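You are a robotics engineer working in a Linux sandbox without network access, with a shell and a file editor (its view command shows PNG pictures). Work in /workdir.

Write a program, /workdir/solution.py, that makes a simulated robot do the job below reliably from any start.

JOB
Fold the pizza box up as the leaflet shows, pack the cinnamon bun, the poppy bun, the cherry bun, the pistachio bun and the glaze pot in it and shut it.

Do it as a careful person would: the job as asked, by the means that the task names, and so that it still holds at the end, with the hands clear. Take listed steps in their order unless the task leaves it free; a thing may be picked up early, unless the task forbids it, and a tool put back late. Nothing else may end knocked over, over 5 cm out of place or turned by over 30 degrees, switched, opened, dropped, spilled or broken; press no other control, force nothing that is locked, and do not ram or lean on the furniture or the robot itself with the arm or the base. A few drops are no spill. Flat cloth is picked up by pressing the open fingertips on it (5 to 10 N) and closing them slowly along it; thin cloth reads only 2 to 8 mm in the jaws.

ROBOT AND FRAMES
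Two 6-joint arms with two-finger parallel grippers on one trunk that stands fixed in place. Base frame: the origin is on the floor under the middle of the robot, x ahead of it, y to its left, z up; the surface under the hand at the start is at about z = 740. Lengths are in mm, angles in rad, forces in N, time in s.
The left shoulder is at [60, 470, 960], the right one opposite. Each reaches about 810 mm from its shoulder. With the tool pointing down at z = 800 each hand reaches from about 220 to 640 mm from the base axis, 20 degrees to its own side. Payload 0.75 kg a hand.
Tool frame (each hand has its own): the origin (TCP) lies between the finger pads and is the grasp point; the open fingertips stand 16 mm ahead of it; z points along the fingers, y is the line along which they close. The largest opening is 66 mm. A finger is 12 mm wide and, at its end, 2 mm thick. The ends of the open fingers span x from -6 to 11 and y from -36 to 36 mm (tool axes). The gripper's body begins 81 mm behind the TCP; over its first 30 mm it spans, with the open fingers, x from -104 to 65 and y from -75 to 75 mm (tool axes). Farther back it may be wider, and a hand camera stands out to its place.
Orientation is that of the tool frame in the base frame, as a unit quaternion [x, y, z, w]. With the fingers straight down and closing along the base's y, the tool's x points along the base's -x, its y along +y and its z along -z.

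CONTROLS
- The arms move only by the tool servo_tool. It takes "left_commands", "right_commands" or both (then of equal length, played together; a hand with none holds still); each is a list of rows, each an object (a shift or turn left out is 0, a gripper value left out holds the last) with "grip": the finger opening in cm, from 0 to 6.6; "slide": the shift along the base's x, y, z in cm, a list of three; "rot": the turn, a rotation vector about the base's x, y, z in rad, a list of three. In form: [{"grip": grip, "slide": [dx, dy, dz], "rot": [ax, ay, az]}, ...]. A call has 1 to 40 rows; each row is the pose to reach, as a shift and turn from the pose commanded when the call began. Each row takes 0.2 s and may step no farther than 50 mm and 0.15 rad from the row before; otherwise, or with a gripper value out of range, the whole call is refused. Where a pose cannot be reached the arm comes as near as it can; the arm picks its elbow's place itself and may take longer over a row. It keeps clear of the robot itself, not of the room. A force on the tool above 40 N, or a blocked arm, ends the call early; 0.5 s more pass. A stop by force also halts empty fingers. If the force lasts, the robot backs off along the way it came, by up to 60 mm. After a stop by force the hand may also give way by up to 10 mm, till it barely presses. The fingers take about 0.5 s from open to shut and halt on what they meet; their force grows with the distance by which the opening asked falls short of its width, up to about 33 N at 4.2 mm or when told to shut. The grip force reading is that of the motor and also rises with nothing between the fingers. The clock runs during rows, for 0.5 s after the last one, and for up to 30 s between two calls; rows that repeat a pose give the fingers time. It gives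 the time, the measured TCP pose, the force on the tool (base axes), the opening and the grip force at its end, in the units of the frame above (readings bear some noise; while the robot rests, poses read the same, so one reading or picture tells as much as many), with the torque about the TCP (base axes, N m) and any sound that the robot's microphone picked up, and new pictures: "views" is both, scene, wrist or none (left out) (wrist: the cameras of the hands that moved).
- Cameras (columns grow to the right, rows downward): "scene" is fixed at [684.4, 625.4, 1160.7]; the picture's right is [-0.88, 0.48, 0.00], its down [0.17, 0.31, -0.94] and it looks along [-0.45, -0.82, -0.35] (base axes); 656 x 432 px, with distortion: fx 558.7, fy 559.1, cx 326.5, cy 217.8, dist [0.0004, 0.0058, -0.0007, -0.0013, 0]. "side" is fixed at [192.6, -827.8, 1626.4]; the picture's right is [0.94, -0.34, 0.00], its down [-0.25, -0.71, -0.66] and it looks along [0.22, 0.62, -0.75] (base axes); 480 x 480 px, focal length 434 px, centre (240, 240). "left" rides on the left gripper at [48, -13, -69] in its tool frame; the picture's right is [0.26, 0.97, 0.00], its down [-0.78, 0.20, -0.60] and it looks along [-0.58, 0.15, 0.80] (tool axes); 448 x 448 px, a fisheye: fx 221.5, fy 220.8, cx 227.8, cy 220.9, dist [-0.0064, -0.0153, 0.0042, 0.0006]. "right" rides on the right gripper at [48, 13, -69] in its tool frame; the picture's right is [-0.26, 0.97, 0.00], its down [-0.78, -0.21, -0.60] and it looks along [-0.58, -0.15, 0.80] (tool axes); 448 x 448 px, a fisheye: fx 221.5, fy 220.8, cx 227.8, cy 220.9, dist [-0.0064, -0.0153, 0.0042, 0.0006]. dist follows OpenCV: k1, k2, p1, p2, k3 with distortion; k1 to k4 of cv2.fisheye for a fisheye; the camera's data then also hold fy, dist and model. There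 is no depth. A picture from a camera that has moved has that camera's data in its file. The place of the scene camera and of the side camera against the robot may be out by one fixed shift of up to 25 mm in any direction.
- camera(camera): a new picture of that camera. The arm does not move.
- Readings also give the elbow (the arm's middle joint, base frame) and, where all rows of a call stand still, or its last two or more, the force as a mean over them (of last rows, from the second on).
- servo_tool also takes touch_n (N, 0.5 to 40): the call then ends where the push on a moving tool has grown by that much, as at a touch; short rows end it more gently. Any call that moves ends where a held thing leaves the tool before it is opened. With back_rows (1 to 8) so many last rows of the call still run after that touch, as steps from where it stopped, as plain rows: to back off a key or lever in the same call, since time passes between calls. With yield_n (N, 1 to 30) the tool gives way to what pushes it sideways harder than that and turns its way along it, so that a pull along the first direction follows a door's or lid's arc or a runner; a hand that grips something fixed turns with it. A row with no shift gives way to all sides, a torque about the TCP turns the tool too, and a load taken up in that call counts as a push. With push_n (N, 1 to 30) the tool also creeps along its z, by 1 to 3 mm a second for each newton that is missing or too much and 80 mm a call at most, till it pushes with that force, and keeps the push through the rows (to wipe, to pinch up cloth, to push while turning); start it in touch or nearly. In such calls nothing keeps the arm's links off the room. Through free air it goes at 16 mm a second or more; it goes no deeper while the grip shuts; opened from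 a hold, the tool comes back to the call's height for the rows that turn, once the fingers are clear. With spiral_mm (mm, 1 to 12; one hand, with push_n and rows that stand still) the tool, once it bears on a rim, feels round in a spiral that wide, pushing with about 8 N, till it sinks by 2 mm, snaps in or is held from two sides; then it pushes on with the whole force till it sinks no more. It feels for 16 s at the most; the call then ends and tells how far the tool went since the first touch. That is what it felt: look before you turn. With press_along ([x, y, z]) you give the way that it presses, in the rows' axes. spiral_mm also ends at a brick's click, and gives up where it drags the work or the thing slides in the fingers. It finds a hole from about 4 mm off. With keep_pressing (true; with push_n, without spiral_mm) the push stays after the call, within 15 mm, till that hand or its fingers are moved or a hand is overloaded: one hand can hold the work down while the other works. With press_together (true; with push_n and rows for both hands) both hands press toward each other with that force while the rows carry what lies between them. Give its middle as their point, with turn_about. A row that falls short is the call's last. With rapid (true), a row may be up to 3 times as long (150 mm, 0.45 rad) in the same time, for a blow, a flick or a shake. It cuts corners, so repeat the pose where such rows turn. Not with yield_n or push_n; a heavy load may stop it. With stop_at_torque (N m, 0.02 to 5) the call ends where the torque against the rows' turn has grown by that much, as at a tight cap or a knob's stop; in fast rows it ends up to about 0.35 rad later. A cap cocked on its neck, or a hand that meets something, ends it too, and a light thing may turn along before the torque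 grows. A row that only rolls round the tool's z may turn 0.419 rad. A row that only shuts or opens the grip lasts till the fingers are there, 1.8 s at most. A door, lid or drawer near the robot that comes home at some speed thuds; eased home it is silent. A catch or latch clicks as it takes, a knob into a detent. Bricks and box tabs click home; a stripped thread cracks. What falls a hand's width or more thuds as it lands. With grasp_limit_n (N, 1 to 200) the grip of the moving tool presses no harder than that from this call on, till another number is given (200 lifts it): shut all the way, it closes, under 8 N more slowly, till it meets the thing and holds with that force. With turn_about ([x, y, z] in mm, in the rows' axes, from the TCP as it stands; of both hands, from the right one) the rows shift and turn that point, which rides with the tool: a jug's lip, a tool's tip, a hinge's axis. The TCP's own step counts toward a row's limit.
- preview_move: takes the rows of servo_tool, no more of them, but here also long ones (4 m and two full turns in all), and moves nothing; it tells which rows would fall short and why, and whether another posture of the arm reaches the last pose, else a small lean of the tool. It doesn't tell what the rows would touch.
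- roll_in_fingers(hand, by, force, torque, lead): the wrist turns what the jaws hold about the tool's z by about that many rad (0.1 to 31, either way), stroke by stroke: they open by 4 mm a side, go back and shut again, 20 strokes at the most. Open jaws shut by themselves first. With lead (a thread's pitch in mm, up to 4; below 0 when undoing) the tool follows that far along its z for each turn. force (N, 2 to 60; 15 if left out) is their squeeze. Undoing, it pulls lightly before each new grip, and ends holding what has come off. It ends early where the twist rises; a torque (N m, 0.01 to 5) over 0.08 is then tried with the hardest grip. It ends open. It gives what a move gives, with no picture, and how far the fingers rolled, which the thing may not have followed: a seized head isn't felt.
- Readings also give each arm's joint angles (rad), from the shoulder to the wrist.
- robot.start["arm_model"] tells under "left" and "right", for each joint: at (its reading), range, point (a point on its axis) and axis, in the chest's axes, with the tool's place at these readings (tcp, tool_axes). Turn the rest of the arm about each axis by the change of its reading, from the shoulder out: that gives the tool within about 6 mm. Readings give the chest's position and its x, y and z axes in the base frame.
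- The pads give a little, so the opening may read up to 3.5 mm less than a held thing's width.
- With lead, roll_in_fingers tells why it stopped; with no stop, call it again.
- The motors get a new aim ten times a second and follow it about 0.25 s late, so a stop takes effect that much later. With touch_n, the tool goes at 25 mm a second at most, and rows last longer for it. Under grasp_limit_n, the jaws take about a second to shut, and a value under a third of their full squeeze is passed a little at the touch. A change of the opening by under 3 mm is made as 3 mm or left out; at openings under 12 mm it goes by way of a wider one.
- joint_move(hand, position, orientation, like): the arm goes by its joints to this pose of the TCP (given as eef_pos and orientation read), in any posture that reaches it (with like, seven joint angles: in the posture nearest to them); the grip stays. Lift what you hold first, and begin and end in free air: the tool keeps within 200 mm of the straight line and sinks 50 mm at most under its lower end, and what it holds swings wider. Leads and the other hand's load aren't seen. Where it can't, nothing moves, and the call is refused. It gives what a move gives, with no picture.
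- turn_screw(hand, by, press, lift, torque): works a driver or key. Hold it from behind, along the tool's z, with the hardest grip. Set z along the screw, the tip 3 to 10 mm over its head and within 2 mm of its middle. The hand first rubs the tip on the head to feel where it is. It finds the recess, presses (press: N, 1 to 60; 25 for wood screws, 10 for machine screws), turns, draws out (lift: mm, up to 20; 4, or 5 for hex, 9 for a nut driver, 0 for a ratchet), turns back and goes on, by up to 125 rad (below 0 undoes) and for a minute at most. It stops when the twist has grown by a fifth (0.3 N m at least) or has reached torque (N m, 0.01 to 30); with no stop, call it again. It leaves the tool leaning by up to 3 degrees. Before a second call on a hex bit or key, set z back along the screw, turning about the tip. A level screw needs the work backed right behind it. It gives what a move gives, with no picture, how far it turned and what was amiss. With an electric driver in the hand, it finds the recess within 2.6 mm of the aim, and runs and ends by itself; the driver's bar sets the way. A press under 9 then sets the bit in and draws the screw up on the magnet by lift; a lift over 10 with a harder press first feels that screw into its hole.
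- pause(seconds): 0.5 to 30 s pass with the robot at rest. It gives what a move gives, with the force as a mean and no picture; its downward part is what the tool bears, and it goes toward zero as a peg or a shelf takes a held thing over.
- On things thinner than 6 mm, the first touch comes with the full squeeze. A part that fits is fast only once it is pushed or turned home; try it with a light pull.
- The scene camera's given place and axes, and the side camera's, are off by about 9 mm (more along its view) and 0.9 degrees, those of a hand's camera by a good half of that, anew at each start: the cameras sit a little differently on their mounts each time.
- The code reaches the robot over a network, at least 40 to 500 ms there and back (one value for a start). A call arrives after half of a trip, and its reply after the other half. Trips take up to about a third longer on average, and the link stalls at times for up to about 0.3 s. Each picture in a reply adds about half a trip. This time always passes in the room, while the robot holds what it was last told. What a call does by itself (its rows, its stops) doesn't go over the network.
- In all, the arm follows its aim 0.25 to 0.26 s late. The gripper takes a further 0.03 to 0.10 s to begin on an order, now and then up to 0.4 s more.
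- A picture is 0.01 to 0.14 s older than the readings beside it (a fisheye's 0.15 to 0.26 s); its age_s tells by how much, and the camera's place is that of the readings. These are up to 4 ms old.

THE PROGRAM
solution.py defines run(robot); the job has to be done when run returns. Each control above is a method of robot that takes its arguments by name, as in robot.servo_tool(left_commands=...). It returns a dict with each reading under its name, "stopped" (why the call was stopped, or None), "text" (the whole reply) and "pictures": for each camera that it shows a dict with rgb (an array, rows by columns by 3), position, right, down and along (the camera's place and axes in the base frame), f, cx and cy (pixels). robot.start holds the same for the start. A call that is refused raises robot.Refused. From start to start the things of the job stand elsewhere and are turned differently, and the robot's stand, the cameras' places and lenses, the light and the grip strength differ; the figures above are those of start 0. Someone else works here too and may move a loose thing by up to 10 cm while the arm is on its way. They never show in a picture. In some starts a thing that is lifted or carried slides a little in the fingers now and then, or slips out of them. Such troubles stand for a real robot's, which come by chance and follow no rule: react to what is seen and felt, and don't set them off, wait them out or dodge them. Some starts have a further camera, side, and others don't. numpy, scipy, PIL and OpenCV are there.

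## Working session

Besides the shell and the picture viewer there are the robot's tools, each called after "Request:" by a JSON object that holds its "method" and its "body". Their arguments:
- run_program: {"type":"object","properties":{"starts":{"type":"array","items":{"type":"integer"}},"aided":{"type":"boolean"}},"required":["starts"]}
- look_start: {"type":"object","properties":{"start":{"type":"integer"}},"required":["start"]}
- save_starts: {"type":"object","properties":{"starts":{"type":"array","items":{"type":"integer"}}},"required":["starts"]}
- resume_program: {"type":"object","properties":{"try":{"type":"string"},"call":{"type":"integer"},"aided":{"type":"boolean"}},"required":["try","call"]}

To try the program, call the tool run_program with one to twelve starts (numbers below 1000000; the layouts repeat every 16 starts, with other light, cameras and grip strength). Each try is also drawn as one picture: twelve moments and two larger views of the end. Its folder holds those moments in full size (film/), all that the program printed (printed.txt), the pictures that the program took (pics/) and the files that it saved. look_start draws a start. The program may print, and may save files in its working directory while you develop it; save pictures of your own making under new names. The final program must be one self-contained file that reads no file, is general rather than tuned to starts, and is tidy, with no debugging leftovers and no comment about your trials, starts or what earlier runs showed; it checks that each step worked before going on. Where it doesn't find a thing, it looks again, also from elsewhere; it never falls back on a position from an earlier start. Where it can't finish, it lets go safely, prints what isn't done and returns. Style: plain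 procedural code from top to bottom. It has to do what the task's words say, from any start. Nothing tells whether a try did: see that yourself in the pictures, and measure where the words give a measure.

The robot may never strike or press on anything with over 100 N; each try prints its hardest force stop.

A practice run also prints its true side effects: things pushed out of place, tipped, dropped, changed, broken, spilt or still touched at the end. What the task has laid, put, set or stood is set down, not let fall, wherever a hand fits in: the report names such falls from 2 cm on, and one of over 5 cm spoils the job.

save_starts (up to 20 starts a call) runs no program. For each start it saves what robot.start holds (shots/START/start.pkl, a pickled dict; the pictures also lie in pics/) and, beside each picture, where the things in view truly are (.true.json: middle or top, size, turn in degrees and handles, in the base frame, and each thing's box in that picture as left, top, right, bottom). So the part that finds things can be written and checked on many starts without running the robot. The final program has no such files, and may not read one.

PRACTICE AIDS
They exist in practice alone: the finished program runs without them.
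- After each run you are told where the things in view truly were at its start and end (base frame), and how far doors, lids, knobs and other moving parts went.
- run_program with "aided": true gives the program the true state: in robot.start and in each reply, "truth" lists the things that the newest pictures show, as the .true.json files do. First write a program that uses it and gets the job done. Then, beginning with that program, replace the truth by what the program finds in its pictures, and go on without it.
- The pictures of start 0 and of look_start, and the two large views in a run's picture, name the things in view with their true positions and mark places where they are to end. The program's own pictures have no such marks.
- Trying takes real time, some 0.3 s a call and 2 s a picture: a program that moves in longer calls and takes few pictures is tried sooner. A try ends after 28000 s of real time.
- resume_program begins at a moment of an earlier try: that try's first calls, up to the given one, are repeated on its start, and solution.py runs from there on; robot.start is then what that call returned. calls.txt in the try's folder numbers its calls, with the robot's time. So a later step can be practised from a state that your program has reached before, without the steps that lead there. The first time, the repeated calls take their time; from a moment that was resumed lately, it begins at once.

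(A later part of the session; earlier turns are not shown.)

```bash
cd /workdir && cat fold.py
```

```text
BOX = {"at": np.zeros(3), "yaw": 0.0}
ANGLE = {}
CARD = 3.0
OPEN = 66.0
LEVEL = -0.038
WORK = np.array([415.0, -270.0, TABLE])
P = {"inset": 11.0, "press": 22.0, "limit": 11.0, "top": 58.5, "first": 0.33}
# Flaps that are raised off the table: the middle of the crease, the way the flap points, its width, and the places
# along the crease where a hand may take it.
FLAPS = {"right side": ((91.5, 0), (1, 0), 53.0, (0, -40, 40)), "left side": ((-91.5, 0), (-1, 0), 53.0, (0, -40, 40)),
         "right wing": ((87, 258), (1, 0), 44.5, (0, -25, 25)), "left wing": ((-87, 258), (-1, 0), 44.5, (0, -25, 25)),
         "flap": ((0, 333.4), (0, 1), 44.3, (0, -35, 35)), "inner wall": ((0, -156.3), (0, -1), 49.7, (0,)),
         "wall top": ((0, -149.5), (0, -1), 56.0, (0,)), "front wall": ((0, -96.5), (0, -1), 59.0, (0,))}


def on_box(x, y, z=0.0):
    return BOX["at"] + rot_z(BOX["yaw"]) @ [x, y, z]


def box_way(x, y, z=0.0):
    return rot_z(BOX["yaw"]) @ [x, y, z]


def kept_angle(folded):
    """What a crease keeps of the angle to which it was folded."""
    return max(0.0, 0.59 * (folded - np.radians(13)))


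def finger_at(point, R, offset, grip=None, force=None):
    """The step that puts the jaws' lowest corner, offset mm along their closing line, at a point."""
    return step(point - R @ [3.5 - 5 * np.tanh(12 * R[2, 0]), offset, 0], R, grip, force)


def flap_step(hold, tilt, u, z, offset, grip=None, press=0.0):
    """The hand tilts inward over a flap's crease. The point of the jaws that lies offset mm inward of their middle
    is u mm outside the crease and z mm over the table."""
    name, flip, lean, along = hold
    (x, y), (dx, dy) = FLAPS[name][:2]
    out = box_way(dx, dy)
    R = tool_axes(np.sin(tilt) * out - np.cos(tilt) * UP, flip * out) @ rot_y(lean)
    return finger_at(on_box(x + along * dy, y + along * dx, z) + u * out, R, -flip * offset, grip, -press * UP)


BITE_POSES = [(-0.075, -5, 70, 33), (-0.075, -5, 3, 33), (0.3, -18, 3, 30), (0.58, -18, 3, 30), (0.84, -18, 3, 28)]
PINCH_POSES = [(0, 25, 65, 0), (0, 25, 10, 0), (0, 0, 28, 0), (0.3, -8, 27, 0), (0.6, -16, 24, 0), (0.87, -21, 19, 0), (0.87, -35, 3, 4)]


def flap_hold(name, poses, hand="right"):
    """The best way for a hand to go through these poses at a flap, and its leeway."""
    rated = []
    for lean in (0, -0.17, 0.17, -0.35, 0.35):
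        for along in FLAPS[name][3]:
            for flip in (1, -1):
                hold = (name, flip, lean, along)
                room = leeway(hand, [flap_step(hold, *pose) for pose in poses])
                rated.append((min(room, 0.12) - 0.15 * abs(lean) - abs(along) / 2000, room, hold))
    return max(rated)[:0:-1]


def come_down(pose, grip, clear=20):
    """Brings the right hand to just over a pose, trims it there and lowers it."""
    travel("right", pose[0] + clear * UP, pose[1], grip, TABLE + 110)
    settle("right")
    return move("right", pose[0], speed=50)


def tilt_at(name):
    along = true_pose("right")[1][:, 2]
    return np.arctan2(along @ box_way(*FLAPS[name][1]), -along[2])


def outer_height(name):
    tip, R = true_pose("right")
    return tip[2] + np.sign(R[:, 1] @ box_way(*FLAPS[name][1])) * R[2, 1] * ARM["right"]["width"] / 2


def bite(name):
    """The outer finger slides over the table up to the flap's edge, the inner one stands on the card inside the crease,
    and the hand squeezes and tilts, which lifts the edge; then it lets the flap spring back."""
    arm, size, angle = ARM["right"], FLAPS[name][2], max(ANGLE[name], 0)
    flat = angle < np.radians(6)
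    top = np.radians(33 if flat else 42 if name == "front wall" else 48)
    hold = flap_hold(name, [(-0.08, -5, 70, 33), (-0.08, -5, 3, 33)] + [(t, -18, 3, 30) for t in (top / 3, top / 1.5, top)])[0]
    reach = size * np.cos(angle) + 2 * np.sin(angle)
    width = min(OPEN, reach + {"inner wall": 4.5, "front wall": 30}.get(name, 13))
    inset, level = width - reach, -0.04

    def sliding(u, press):
        return flap_step(hold, -0.085, reach + u, 0, -width / 2, width, press)

    def standing(tilt, w, grip, press):
        return flap_step(hold, tilt, -inset - 5, CARD, w / 2, grip, press)
    come_down(sliding(8, 3), width, 15 + size * np.sin(angle) + 45 * (name == "front wall"))
    follow({"right": [sliding(u, 3) for u in (8, 8, 5, 2, -1, -4, -5)] + [sliding(-5, 18)] * 2})
    if flat:
        ground = outer_height(name)
        for _ in range(4):
            follow({"right": [standing(level, width, width, 20)] * 2})
            gap = outer_height(name) - ground
            note("g%.1f" % gap)
            if gap > 0.15:
                level -= (gap - 0.2) / width
                break
            level += 0.015
    if follow({"right": [standing(level, width, width, 20)] * 2 + [standing(level, width - 1, width - 12, 21)] * 4}, grasp_limit_n=P["limit"]):
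        note("c%.0f" % (arm["width"] - width))
        if flat: note("g%.1f" % (outer_height(name) - ground))
        inside = np.clip(arm["width"] + 1.5 - reach, 1, inset)
        tilts = np.r_[-0.02, 0.02, np.linspace(0, top, int(top / 0.08) + 1)[1:]]
        rise = np.minimum(np.sin(angle) + (3 + inside * np.sin(tilts)) / size, 0.8)
        widths = size * np.sqrt(1 - rise ** 2) + inside * np.cos(tilts)
        widths += np.linspace(arm["width"] - widths[0], -3 * top, len(tilts))
        if follow({"right": [standing(t, w, w - 9 - 8 * t, 21 - 8 * t) for t, w in zip(tilts, widths)]}) and (arm["width"] > widths[-1] - 9 or not flat):
            wait(4)
        note("t%.0f" % (arm["width"] - widths[-1]), name)
    tilt = tilt_at(name)
    follow({"right": [standing(tilt, w, w, 6) for w in np.linspace(arm["width"], OPEN, 5)] + [standing(tilt, OPEN, OPEN, 6)]
            + [standing(t, OPEN, OPEN, 6) for t in np.linspace(tilt, 0, 8)]})
    move("right", arm["aim"][0] + 70 * UP, grip=OPEN)


def pinch_over(name, flatten):
    """Stands a half raised flap upright between the fingers and bends it inward. To flatten it, the inner finger then
    steps down on the card and the outer one presses the flap further."""
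    arm, size, angle = ARM["right"], FLAPS[name][2], ANGLE[name]
    hold = flap_hold(name, PINCH_POSES)[0]
    top, overlap = np.radians(50 if flatten else 55 if name == "wall top" else 52), 0.34 * size
    high = 0.9 * size + 2 - overlap
    low = np.clip(size * np.sin(angle) + 2 - overlap, CARD + 1, high)
    inner, outer = (low - 3) / np.tan(angle) - 2, size * np.cos(angle) + 2
    middle = (inner + outer) / 2
    come_down(flap_step(hold, 0, middle, low, 0), abs(outer - inner) + 16, overlap + 15)
    follow({"right": [flap_step(hold, 0, middle, low, 0, 0)] * 3
            + [flap_step(hold, 0, middle * (1 - u), low + (high - low) * u, 0, 0) for u in np.linspace(0, 1, 9)[1:]]
            + [flap_step(hold, 0, 0, high, 0, 0)] * 2 + [flap_step(hold, 0, 0, high - 2, 0, 0, 6)] * 2}, grasp_limit_n=200)
    note("r%.1f" % arm["width"], name)
    radius = true_pose("right")[0][2] - TABLE - 1.5

    def pinched(t, press):
        return flap_step(hold, t, -radius * np.sin(t), 1.5 + radius * np.cos(t) + 4 * (name == "wall top") * min(1, t / 0.5), 0, 0, press)

    def anchored(t, w, grip, press):
        return flap_step(hold, t, 1.3 - radius / np.sin(top), CARD, w / 2, grip, press)
    if not 0.8 < arm["width"] < 4:
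        move("right", arm["aim"][0], grip=OPEN, hold=3)
    elif follow({"right": [pinched(t, 6) for t in np.linspace(0, top, 10)] + [pinched(top, 6)]}) and flatten:
        note("o", name)
        gap = (radius * np.cos(top) - 1.5) / np.sin(top)
        follow({"right": [anchored(top, gap + 3, gap, 10)] * 3 + [anchored(top, w, w - 3, 15) for w in np.linspace(gap, 7, 6)] + [anchored(top, 7, 4, 15)] * 2})
        wait(5); note("f", name)
        follow({"right": [anchored(top - 0.5 * w / OPEN, w, w, 7) for w in np.arange(12, OPEN + 1, 6)]})
    else:
        wait(7); note("o", name)
        follow({"right": [pinched(t, 2) for t in np.linspace(tilt_at(name), 0.1, 7)]})
        move("right", arm["aim"][0], grip=30, hold=3)
    move("right", arm["aim"][0] - 60 * arm["aim"][1][:, 2])


def raise_flap(name, least, flatten=False):
    """Works at a flap, by the means that suits its angle, till it keeps at least that angle."""
    for _ in range(9):
        look_at(name)
        if ANGLE[name] > least:
            return
        if np.linalg.norm(BOX["at"] - WORK) > 45 or abs(BOX["yaw"] - np.pi) > 0.15:
            if ANGLE["right side"] > 1.0:
                slide_box("right side", WORK, np.pi)
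                look_at(name)
        if ANGLE[name] < np.radians(29):
            bite(name)
        else:
            pinch_over(name, flatten)
    raise Stuck("the %s does not stay up" % name)


def ear_step(corner, flip, degrees, width, z=CARD, press=0.0):
    """One finger stands on the floor inside a corner; the other is swung round it, from outside the side wall inward.
    The hand first leans back, so that the standing finger props the side wall, and at the end away from that wall."""
    sx, sy = corner

    def ahead(a):
        return box_way(-sx * np.sin(np.radians(a)), sy * np.cos(np.radians(a)))
    way, bias = ahead(degrees - 90), 0.08 * flip * sx * sy
    lean = np.interp(degrees, (75, 150), (-0.1, 0.27)) + bias
    upright = np.interp(-bias, (-0.1, 0.27), (75, 150))
    R = tool_axes(0.06 * way - np.tan(lean) * ahead(degrees) - UP, flip * way)
    point = on_box(65.5 * sx, 51.7 * sy, z) - 5 * (1 - np.tanh(12 * lean)) * ahead(upright)
    return finger_at(point, R, -flip * width / 2, width if width > 3 else 0, -press * UP)


EAR_SWEEP = [(a, np.interp(a, (66, 80, 95, 120, 135, 150), (66, 57, 44, 25, 14, 2))) for a in range(30, 151, 6)]


def ear_hold(corner):
    return max((leeway("right", [ear_step(corner, flip, *EAR_SWEEP[0], 75)] + [ear_step(corner, flip, *s) for s in EAR_SWEEP[::2]]), flip)
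               for flip in (1, -1))[::-1]


def fold_ear(corner):
    arm = ARM["right"]
    flip, room = ear_hold(corner)
    travel("right", *ear_step(corner, flip, *EAR_SWEEP[0], 75)[:2], OPEN, TABLE + 90)
    settle("right")
    follow({"right": line(arm["aim"], ear_step(corner, flip, *EAR_SWEEP[0]), 70) + [ear_step(corner, flip, *EAR_SWEEP[0], press=18)] * 2})
    for i in range(0, len(EAR_SWEEP), 4):
        follow({"right": [ear_step(corner, flip, *s, press=20) for s in EAR_SWEEP[i:i + 4]]}, grasp_limit_n=200); earnote(corner)
    wait(5); earnote(corner)
    follow({"right": [ear_step(corner, flip, *s, press=12) for s in ((144, 11), (138, 19), (132, 27), (126, 34), (120, 41), (114, 47), (108, 53))]})
    move("right", arm["aim"][0] + 75 * UP)


def drag_box(at):
    """Presses the fingertips on the box's floor and draws it over the table to a new place."""
    old = BOX["at"].copy()
    count = int(np.linalg.norm(at - old) / 12) + 1

    def plan(closing, lean, spot):
        R = tool_axes(-UP, box_way(*closing)) @ rot_y(lean)
        path = [finger_at(old + (at - old) * u + box_way(0, spot, CARD), R, 0, 20, -18 * UP) for u in np.arange(count + 1) / count]
        return min(leeway("right", path[::3] + path[-1:]), 0.12) - 0.15 * abs(lean) - spot / 2000, path
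    path = max((plan(closing, lean, spot) for closing in ((1, 0), (-1, 0), (0, 1), (0, -1))
                for lean in (0, -0.3, 0.3) for spot in (0, 50)), key=lambda rated: rated[0])[1]
    come_down(path[0], 20)
    follow({"right": path[:1] * 2 + path + path[-1:]})
    move("right", path[-1][0] + 70 * UP)


def slide_box(name, at, yaw):
    """Takes a standing flap between the fingers and slides the box over the table to a new place."""
    old, old_yaw, tilt = BOX["at"].copy(), BOX["yaw"], ANGLE[name] - np.pi / 2
    swing = (yaw - old_yaw + np.pi) % (2 * np.pi) - np.pi
    count = int(max(np.linalg.norm(at - old) / 14, abs(swing) / 0.04)) + 1

    def plan(hold):
        path = []
        for u in np.arange(count + 1) / count:
            BOX["at"], BOX["yaw"] = old + (at - old) * u, old_yaw + swing * u
            path.append(flap_step(hold, tilt, -28 * np.sin(tilt), 28 * np.cos(tilt), 0, 0))
        return min(leeway("right", path[::3] + path[-1:]), 0.12) - 0.15 * abs(hold[2]), path
    path = max((plan((name, flip, lean, along)) for lean in (0, -0.3, 0.3) for along in FLAPS[name][3] for flip in (1, -1)),
               key=lambda rated: rated[0])[1]
    tip, R = path[0][:2]
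    travel("right", tip - 45 * R[:, 2], R, 40, TABLE + 110)
    move("right", tip, speed=70)
    follow({"right": [path[0]] * 4 + path + path[-1:]}, grasp_limit_n=200)
    move("right", path[-1][0], grip=30, hold=2)
    move("right", path[-1][0] - 50 * path[-1][1][:, 2])


def hold_floor(y, press):
    """The right hand's fingertips hold the box's floor down, the hand leaning back over the lid."""
    rated = []
    for lean in (0.5, 0.35):
        R = tool_axes(box_way(0, -np.sin(lean), -np.cos(lean)), box_way(1, 0))
        R = R if R[:, 0] @ box_way(0, -1) > 0 else R @ rot_z(np.pi)
        pose = finger_at(on_box(0, y, CARD), R, 0, 40, -press * UP)
        rated.append((min(leeway("right", [pose]), 0.1) + lean / 10, pose))
    pose = max(rated, key=lambda r: r[0])[1]
    come_down(pose, 40, 30)
    follow({"right": [pose] * 3})


def roll_over():
    """While the right hand holds the floor, the left hand's outer finger brings the front wall upright. Its inner finger
    then folds the inner wall down over the ears, and the jaws close on the doubled wall till its tabs are home."""
    arm, name, slant = ARM["left"], "front wall", 0.6
    hold = flap_hold(name, [(-slant, 45, 90, -33), (-slant, 40, 30, -33), (-slant, 0, 47, -33), (-0.3, 0, 44, -20), (0, 0, 22, 0)], "left")[0]

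    def ploughing(wall, gap=0, back=0):
        offset = 2 + gap + max(0, 10 * np.sin(wall + slant - np.pi / 2))
        u = P["top"] * np.cos(wall) + (back - 10) * np.sin(slant) + offset * np.cos(slant)
        z = 1.5 + P["top"] * np.sin(wall) + (back - 10) * np.cos(slant) - offset * np.sin(slant)
        return flap_step(hold, -slant, u, z, -OPEN / 2, OPEN)

    def folding(slope):
        degrees = np.degrees(slope)
        tilt = np.interp(degrees, (165, 215), (slant, 0))
        lever = np.interp(degrees, (180, 250), (25, 45))
        u = -6.5 + lever * np.cos(slope) + 1.5 * np.sin(slope)
        z = np.interp(degrees, (150, 190), (57, 54)) + lever * np.sin(slope) - 1.5 * np.cos(slope)
        width = (1.5 - u) / np.cos(tilt)
        return flap_step(hold, -tilt, u, z, width / 2, width, np.interp(degrees, (165, 220), (0, 8)))

    def between(a, b, count):
        return [step(a[0] + (b[0] - a[0]) * u, b[1], a[2] + (b[2] - a[2]) * u) for u in np.arange(1, count + 1) / count]
    start = ANGLE[name]
    hold_floor(5, 18)
    travel("left", *ploughing(start, 7, 65)[:2], OPEN, TABLE + 130)
    settle("left")
    move("left", ploughing(start, 7)[0], speed=60)
    path = [ploughing(wall) for wall in np.linspace(start, np.pi / 2, 11)] + [ploughing(np.pi / 2)]
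    path += between(path[-1], folding(np.radians(165)), 8) + [folding(slope) for slope in np.radians(np.arange(170, 251, 5))]
    for i in range(0, len(path), 6):
        ok = follow({"left": path[i:i + 6]}, grasp_limit_n=200); er('left'); print()
        if not ok: break
    return hold
```

```bash
cd /workdir && cat pack.py && cat dbg.py && cat tmp/r.py
```

```text
THINGS = []
BUN, POT = 27.5, 21.5
SLOTS = [(39.0 * sx, 1 + 39.0 * sy) for sy in (1, -1) for sx in (-1, 1)] + [(0.0, 1.0)]


def hand_points(width):
    """Points all over the outside of a hand, in tool axes from its fingertips."""
    fingers = [(x, s * (width / 2 + y), -d) for d in range(0, 81, 5) for s in (1, -1)
               for x in np.linspace(-1.5 - 0.49 * d, 8.5 + 0.2 * d, 3) for y in (0, 2 + 0.364 * d)]
    rail = [(x, y, -89) for x in (-20, 20) for y in range(-77, 78, 7)]
    camera = [(x, y, -84) for x in range(40, 65, 6) for y in (-30, 0, 30)]
    back = [(x, y, -110) for x in range(-106, -40, 6) for y in (-25, 25)]
    return np.array(fingers + rail + camera + back, float)


def clearance(points, things):
    """How far points keep from the box's walls, its lid's flaps and round things."""
    x, y, z = ((points - BOX["at"]) @ rot_z(BOX["yaw"])).T
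    walls = np.maximum(np.abs(np.maximum(np.abs(x) - 91.5, np.abs(y - 1) - 92)) - 2, z - 56)
    front = np.max([np.abs(x) - 93, np.abs(y + 93) - 5, z - 57], axis=0)
    lid = np.max([np.abs(x) - 90, 156 - y, y - 336, z - 47], axis=0)
    others = []
    for thing in things:
        aside, up = np.linalg.norm(points[:, :2] - thing["foot"][:2], axis=1) - thing["radius"], points[:, 2] - thing["foot"][2] - 29
        others.append(np.max([aside, up, 0.7 * (aside + up + 7 * (thing["radius"] == BUN))], axis=0))
    return np.min([walls, front, lid] + others)


def round_grasp(foot, radius, heading, lean):
    """The pose in which the pads meet a round thing a little over its middle."""
    R = tool_axes(-UP, (np.cos(heading), np.sin(heading), 0)) @ rot_y(lean)
    return foot + (16 if radius == BUN else 20) * UP + R @ [-3.5, 0, 8], R


def rate_grasps(thing, foot, width):
    """For each hand and lean, how well the best heading suits a thing that stands there, and that heading."""
    body, rated = hand_points(width), {}
    others = [other for other in THINGS if other is not thing]
    for lean in (0.0, -0.15, 0.15, -0.3, 0.3, -0.42, 0.42):
        headings = BOX["yaw"] + np.radians(np.arange(0, 360, 15))
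        poses = [round_grasp(foot, thing["radius"], heading, lean) for heading in headings]
        room = [min(clearance(tip + body @ R.T, others) + 2, 8) / 80 for tip, R in poses]
        for hand in ARM:
            rates = [min(free, leeway(hand, [(tip, R), (tip + 75 * UP, R)])) for free, (tip, R) in zip(room, poses)]
            rates = [rate - 0.003 * abs(joints_for(hand, *pose)[5]) if rate > -1 else rate for rate, pose in zip(rates, poses)]
            rated[hand, lean] = max(zip(rates, headings))
    return rated


def best_carry(pick, place):
    """The rating, hand, lean and two headings of the best way from one rated place to another."""
    return max((min(pick[key][0], place[key][0]) - 0.02 * abs(key[1]),) + key + (pick[key][1], place[key][1]) for key in pick)


def next_carry(thing, goal, spots):
    """Where to set a thing down next and how: at its goal, or else at a spot from which the other hand can take it there."""
    pick, place = rate_grasps(thing, thing["foot"], OPEN), rate_grasps(thing, goal, 2 * thing["radius"] + 5)
    ways = [(best_carry(pick, place)[0] + 0.02, tuple(goal), best_carry(pick, place))]
    for spot in spots if ways[0][0] < 0.04 else []:
        if all(other is thing or np.linalg.norm(other["foot"][:2] - spot[:2]) > other["radius"] + thing["radius"] + 12 for other in THINGS):
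            there = rate_grasps(thing, spot, OPEN)
            ways.append((min(best_carry(pick, there)[0], best_carry(there, place)[0]), tuple(spot), best_carry(pick, there)))
    return max(ways)


def carry(thing, foot, hand, lean, pick_heading, place_heading):
    arm, radius = ARM[hand], thing["radius"]
    tip, R = round_grasp(thing["foot"], radius, pick_heading, lean)
    travel(hand, tip + 50 * UP, R, OPEN, TABLE + 90)
    settle(hand)
    move(hand, tip, speed=60)
    follow({hand: [step(tip, R, 46 if radius == BUN else 0)] * 9}, grasp_limit_n=200 if radius == BUN else 8)
    note("w%.1f g%.1f" % (arm["width"], NOW["reply"][hand + "_gripper_force"]))
    lifted = tip + (TABLE + 66 - thing["foot"][2]) * UP
    goal, R_goal = round_grasp(foot, radius, place_heading, lean)
    over = np.r_[goal[:2], lifted[2]]
    ok = follow({hand: line((tip, R), (lifted, R), 70) + line((lifted, R), (over, R_goal), 110)}, carrying=True)
    settle(hand)
    note("w%.1f" % arm["width"])
    move(hand, goal + 8 * UP, speed=60)
    move(hand, goal - 0.5 * UP, speed=20, hold=1); er(hand)
    follow({hand: [step(*arm["aim"], min(2 * radius + 6, OPEN))] * 4})
    move(hand, over, speed=90)


def lid_point(back, lid, s, d):
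    """The point s mm along the lid and d mm off its inner face, at these angles of the back wall and the lid."""
    total = back + lid
    return on_box(0, 96.5 + 53.2 * np.cos(back) + s * np.cos(total) - d * np.sin(total),
                  1.5 + 53.2 * np.sin(back) + s * np.sin(total) + d * np.cos(total))


def hold_front():
    arm = ARM["left"]
    hold = flap_hold("front wall", [(0, -3, 100, 0), (0, -3, 36, 0)], "left")[0]
    travel("left", *flap_step(hold, 0, -3.4, 75, 0)[:2], 30, TABLE + 110)
    settle("left")
    follow({"left": line(arm["aim"], flap_step(hold, 0, -3.4, 37, 0), 60) + [flap_step(hold, 0, -3.4, 37, 0, 0)] * 5
            + [flap_step(hold, 0, -3.4, 37, 0, 0, 5)] * 2}, grasp_limit_n=200)
    return hold


def lift_lid():
    """Takes a wing lightly between the fingers, so that it can turn there, and swings lid and back wall up."""
    def plan(side):
        inward, path = ANGLE["right wing" if side > 0 else "left wing"] - np.pi / 2, []
        for back in np.radians(np.arange(0, 73, 4)):
            tilt = 0.28 * back
            across = box_way(side * np.cos(inward), -np.sin(inward) * np.sin(back), np.sin(inward) * np.cos(back))
            along = box_way(0, np.sin(tilt), -np.cos(tilt))
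            R = tool_axes(along - across * (along @ across), across)
            R = R if R[:, 0] @ box_way(0, 1) > 0 else R @ rot_z(np.pi)
            path.append(step(lid_point(back, 0, 115, 32) + box_way(side * (87 - 32 * np.sin(inward)), 0) + R @ [-3.5, 0, 8], R, 0))
        return leeway("right", path), path
    path = max((plan(side) for side in (1, -1)), key=lambda rated: rated[0])[1]
    come_down(path[0], 30, 35)
    follow({"right": path[:1] * 7 + path}, grasp_limit_n=8); lidnote('lift')
    wait(5)
    follow({"right": path[::-1][:10]})
    move("right", ARM["right"]["aim"][0], grip=25, hold=3)
    move("right", ARM["right"]["aim"][0] + 75 * UP); lidnote('let go')


def lid_push(total, gap=0.0, press=0.0):
    """The closed fingers stand against the outside of the lid; back wall and lid make that angle together.
    While the lid is steep they push low on it, or the box would tip."""
    degrees = np.degrees(total)
    tilt = np.radians(np.interp(degrees, (30, 100, 180), (45, 38, 15)))
    R = tool_axes(box_way(0, -np.sin(tilt), -np.cos(tilt)), box_way(1, 0))
    R = R if R[:, 0] @ box_way(0, -1) > 0 else R @ rot_z(np.pi)
    back, way = min(total, np.pi / 2), max(total, np.pi / 2 - tilt + 0.19)
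    inset = np.interp(degrees, (85, 112, 150, 180), (20, 85, 85, 60))
    point = lid_point(back, total - back, 183.7, -1.5 - gap) - inset * box_way(0, np.cos(way), np.sin(way))
    corner = np.interp(total + tilt, np.radians((170, 190)), (8.5, -1.5))
    return step(point - corner * R[:, 0], R, 0, -press * UP)


def shut_lid(hold):
    def shoehorn(u, out=0.0):
        width = 11 + 5.5 * u
        return flap_step(hold, -0.55 * u, 1.8 + 0.52 * out, 44 - 3 * u + 0.85 * out, -width / 2, width)
    start = ANGLE["back wall"] + ANGLE["lid"]
    tip, R = lid_push(start, 10)[:2]
    behind = tip + box_way(0, 45, 0)
    travel("right", behind, R, 0, behind[2] + 90)
    move("right", tip, speed=60); lidnote('under')
    follow({"right": [lid_push(t) for t in np.linspace(start, np.radians(118), 34)]}); lidnote('118')
    follow({"left": [flap_step(hold, 0, -3.4, 37, 0)] * 2 + [flap_step(hold, 0, -3.4, 37, 0, 11)] * 3 + [shoehorn(u) for u in np.linspace(0, 1, 8)] + [shoehorn(1)] * 2}); er('left'); lidnote('horn')
    for a, b in ((118, 135), (135, 145), (145, 155), (155, 163), (163, 172)):
        follow({"right": [lid_push(t) for t in np.radians(np.linspace(a, b, 7)[1:])]}); er('right'); lidnote(str(b))
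    snap('left'); snap('scene')
    follow({"right": [lid_push(np.radians(172), press=5)] * 3}); er('right'); lidnote('172')
    follow({"left": [shoehorn(1, out) for out in (0.1, 5, 10, 20, 35, 50)]}); lidnote('out')
    follow({"right": [lid_push(t, press=5) for t in np.radians(np.linspace(172, 180, 6))]}); er('right'); lidnote('180')
    follow({"right": [lid_push(np.pi, press=10)] * 3}); er('right'); lidnote('press')
    wait(6)
    move("right", ARM["right"]["aim"][0] + 30 * UP, speed=30); lidnote('off')
    move("right", ARM["right"]["aim"][0] + 150 * UP, speed=80); wait(20); lidnote('off')
import pickle
np.set_printoptions(precision=1,suppress=True,linewidth=200)
TR={};PR={}
def debug(*a,**k): print(*a,**k)
def tr(tag=''):
    o=NOW['reply']; s=''
    for t in o.get('truth',[]):
        old=PR.get(t['name'],0); PR[t['name']]=t.get('now',0); TR[t['name']]=t
        if 'now' in t and abs(t['now'])>2.5 and round(t['now'])!=round(old): s+=' %s=%.0f'%(''.join(w[0] for w in t['name'][10:].split()),t['now'])
        if t['name']=='pizza box': s+=' box %d,%d,%d y%d'%(*t['centre'],t['yaw']%360)
    snd=[l for l in o['text'].split('\n') if not l.startswith(('left_','right_','chest','time_s','right joints','left joints','stop','taken'))]
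    print('%s t=%.0f'%(tag,o['time_s']),s,snd or '')
def er(h,tag=''):
    p,R=true_pose(h); f=lambda v:','.join('%.0f'%x for x in v); print(tag,h[0],'e',f(p-ARM[h]['aim'][0]),'F',f(NOW['reply'][h+'_force']),'w',ARM[h]['width'],end=' |')
CALS= {(0, 'right'): [-0.00945, -0.00272, 0.00386, 0.03703, -0.01185, 0.01735, -0.86276, -2.7309, 0.32524, -4.55429, -3.57339, 9.79986, -0.00062, -0.02345, 0.01875], (0, 'left'): [0.00781, 0.00112, -0.01235, -0.00622, 0.01618, -0.02214, 2.59882, 2.46937, -1.66987, -1.69764, 0.11549, -2.49272, -0.00095, -0.00944, 0.02256], (3, 'right'): [-0.00918, -0.002, -0.00045, 0.03591, 0.03202, -0.02601, 5.79795, -2.69412, -0.28994, 8.14306, -4.39379, -6.23499, 0.00788, -0.00051, 0.00697], (3, 'left'): [0.01646, 0.00814, -0.00743, -0.05152, -0.002, -0.0161, 0.04589, -1.62392, -2.0177, -0.72513, 1.94099, 6.39648, -0.00877, 0.00243, 0.01141], (15, 'right'): [-0.00923, -0.00053, 0.00612, 0.02368, -0.04798, 0.00257, -7.71209, -0.28298, 1.62472, -2.38419, 8.28306, 2.00787, -0.00103, 0.02841, -0.02945], (15, 'left'): [-0.0085, -0.00835, 0.01093, 0.03287, 0.00428, -0.0254, 3.75221, -0.00657, -4.05883, 0.62442, -0.16573, -4.62412, -0.00273, -0.00822, 0.02556]}


def locate_box():
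    tr_quiet()
    b=TR['pizza box']; c=complex(*b['centre'][:2]); r=np.exp(1j*np.radians(b['yaw']))*9000
    now={t['name']:t for t in NOW['reply']['truth']}
    for k,v in {'right side':91.5,'left side':-91.5,'front wall':-96.5j,'back wall':96.5j,'lid':149.7j}.items():
        if 'pizza box '+k in now: r+=(complex(*now['pizza box '+k]['pivot'][:2])-c)*np.conj(v)
    BOX['at']=np.array([c.real,c.imag,TABLE]); BOX['yaw']=np.angle(r)%(2*np.pi)
    for k,t in TR.items():
        if 'now' in t: ANGLE[alias(k)]=np.radians(t['now'])
    if 'pizza box wall top' in TR and 'pizza box inner wall' in TR: ANGLE['inner wall']=np.radians(TR['pizza box inner wall']['now']+TR['pizza box wall top']['now']); ANGLE['wall top']=np.radians(0.88*TR['pizza box inner wall']['now']+TR['pizza box wall top']['now'])
def tr_quiet():
    for t in NOW['reply'].get('truth',[]): TR[t['name']]=t
def usecal(s):
    for h in ARM: ARM[h]['cal']=np.array(CALS[s,h]); ARM[h]['aim']=true_pose(h)
def look(tag='',cam='scene'):
    NOW['reply']={**NOW['reply'],**NOW['robot'].camera(camera=cam)}; tr(tag)
def jtorque(h):
    o=NOW['reply']; q=ARM[h]['q']; s=-1 if h=='left' else 1
    tip,R=forward(h,q); J=forward(h,q,True)
    A=np.array([turn_between(R,forward(h,q+1e-5*np.eye(6)[i])[1])/1e-5 for i in range(6)]).T
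    F=np.array(o[h+'_force']); T=np.array(o[h+'_ft_torque'])+np.cross(-TIP*R[:,2]/1000,F)
    cp,cR=ARM[h]['sent']; qc=inverse(h,cp+TIP*cR[:,2],cR)
    return J.T@F/1000+A.T@T, q-qc

def alias(n):
    n=n[10:]
    return 'flap' if 'flap' in n else n.replace('lid wing','wing')
def seen(name): return name in [alias(t['name']) for t in NOW['reply']['truth']]
def snap(cam): NOW['reply']={**NOW['reply'],**NOW['robot'].camera(camera=cam)}; tr_quiet()
def look_at(name):
    tr_quiet()
    for cam in ('right','scene','side'):
        if not seen(name): snap(cam)
    if not seen(name) and name in FLAPS:
        travel('right',*flap_step(flap_hold(name,BITE_POSES)[0],0,0,120,0)[:2]); snap('right')
    locate_box(); print('| %s %.0f'%(''.join(w[0] for w in name.split()),np.degrees(ANGLE[name])),end=' ')
def slow(paths,n=2,**k):
    c=max(len(p) for p in paths.values())
    for i in range(0,c,n):
        ok=follow({h:p[i:i+n] or p[-1:] for h,p in paths.items()},**k)
        for h in paths: er(h,str(i))
        tr()
def resync():
    for h in ARM: jump(h,*true_pose(h))
def note(tag,name=None):
    tr_quiet(); a=''
    if name:
        n=[t['now'] for k,t in TR.items() if alias(k)==name or (name=='inner wall' and alias(k)=='wall top')]
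        a='=%.0f'%sum(n)
    print(tag+a,end=' ')
def where():
    locate_box(); print('box %d,%d y%.0f t=%.0f'%(*BOX['at'][:2],np.degrees(BOX['yaw']),NOW['reply']['time_s']))
def which():
    tr_quiet(); c=TR['pizza box']['centre']; return {431:0,392:3,439:15}[min((431,392,439),key=lambda v:abs(v-c[0]))]
def diag(name,tag=''):
    locate_box(); p,R=true_pose('right'); (x,y),(dx,dy)=FLAPS[name][:2]; out=box_way(dx,dy); c=on_box(x,y); w=ARM['right']['width']
    f=sorted([p+R@[3.5-5*np.tanh(12*R[2,0]),s*w/2,0] for s in (1,-1)],key=lambda v:v@out); F=np.array(NOW['reply']['right_force'])
    print('%s tl%.0f in %.1f,%.1f out %.1f,%.1f w%.1f g%.0f F%.0f,%.0f a%.1f b%.0f'%(tag,1000*tilt_at(name),(f[0]-c)@out,f[0][2]-TABLE,(f[1]-c)@out,f[1][2]-TABLE,w,NOW['reply']['right_gripper_force'],F@out,F[2],np.degrees(ANGLE[name]),c@out))
def ang(*names):
    tr_quiet(); print(' '.join('%s=%.0f'%(''.join(w[0] for w in n.split()),[t['now'] for k,t in TR.items() if alias(k)==n][0]) for n in names if any(alias(k)==n for k in TR)),end='; ')
FW=('front wall','wall top','inner wall','left front ear','right front ear','left side','right side')
def earnote(c):
    tr_quiet(); s='right' if c[0]>0 else 'left'; e='front' if c[1]<0 else 'back'
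    print('%.0f/%.0f'%(TR['pizza box %s %s ear'%(s,e)]['now'],TR['pizza box %s side'%s]['now']),end=' ')
def true_things():
    tr_quiet(); THINGS[:]=[{'foot':np.array([*TR[k]['centre'][:2],TABLE+10]),'radius':POT if 'pot' in k else BUN} for k in ('cinnamon bun','poppy bun','cherry bun','pistachio bun','glaze pot')]
def lidnote(tag):
    tr_quiet(); b=np.degrees(np.arcsin(np.clip((TR['pizza box lid']['pivot'][2]-741.5)/53.2,-1,1))); c=TR['pizza box']['centre']
    bw=np.degrees(np.arctan2(TR['pizza box lid']['pivot'][2]-741.5,np.hypot(*np.subtract(TR['pizza box lid']['pivot'],c)[:2])-96.5))
    print(tag,'bw=%.0f'%bw,end=' '); ang('lid','flap','left wing','right wing'); print(c,[l for l in NOW['reply']['text'].split('\n') if 'heard' in l] or '')
    ANGLE['back wall']=np.radians(bw)
def park(h): travel(h,np.array([330,330 if h=='left' else -330,TABLE+200]),tool_axes(-UP,(0,1,0)))
def run(robot):
    begin(robot); usecal(3); resync(); snap('scene'); snap('right'); locate_box(); where()
    park('left')
    move('right',ARM['right']['aim'][0]+100*UP)
    WORK[:2]=(410,-160)
    for n,a in (('flap',76),('right wing',78),('left wing',78)):
        try: raise_flap(n,np.radians(a))
        except Stuck as e: print(e)
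        where()
    slide_box('right side',np.array([380,-65,TABLE]),np.pi); where()
    snap('left'); snap('scene'); snap('right'); locate_box(); true_things()
    park('right'); last='left'
    spots=[t['foot'] for t in THINGS]+[on_box(*s,CARD) for s in SLOTS[2:]]+[on_box(0,-39,CARD)]
    for t,s in zip(THINGS,SLOTS):
        goal=on_box(*s,CARD)
        while np.linalg.norm(t['foot']-goal)>1:
            rate,foot,b=next_carry(t,goal,spots); print('%s %.2f'%b[1:3],end=' ')
            if b[1]!=last: park(last)
            last=b[1]
            carry(t,np.array(foot),*b[1:]); t['foot']=np.array(foot); print()
    park(last); print('PACKED'); snap('left'); snap('scene'); snap('right'); locate_box(); where()
    hold=hold_front(); lift_lid(); snap('scene'); snap('right'); locate_box(); lidnote('');shut_lid(hold); snap('scene'); tr()
```

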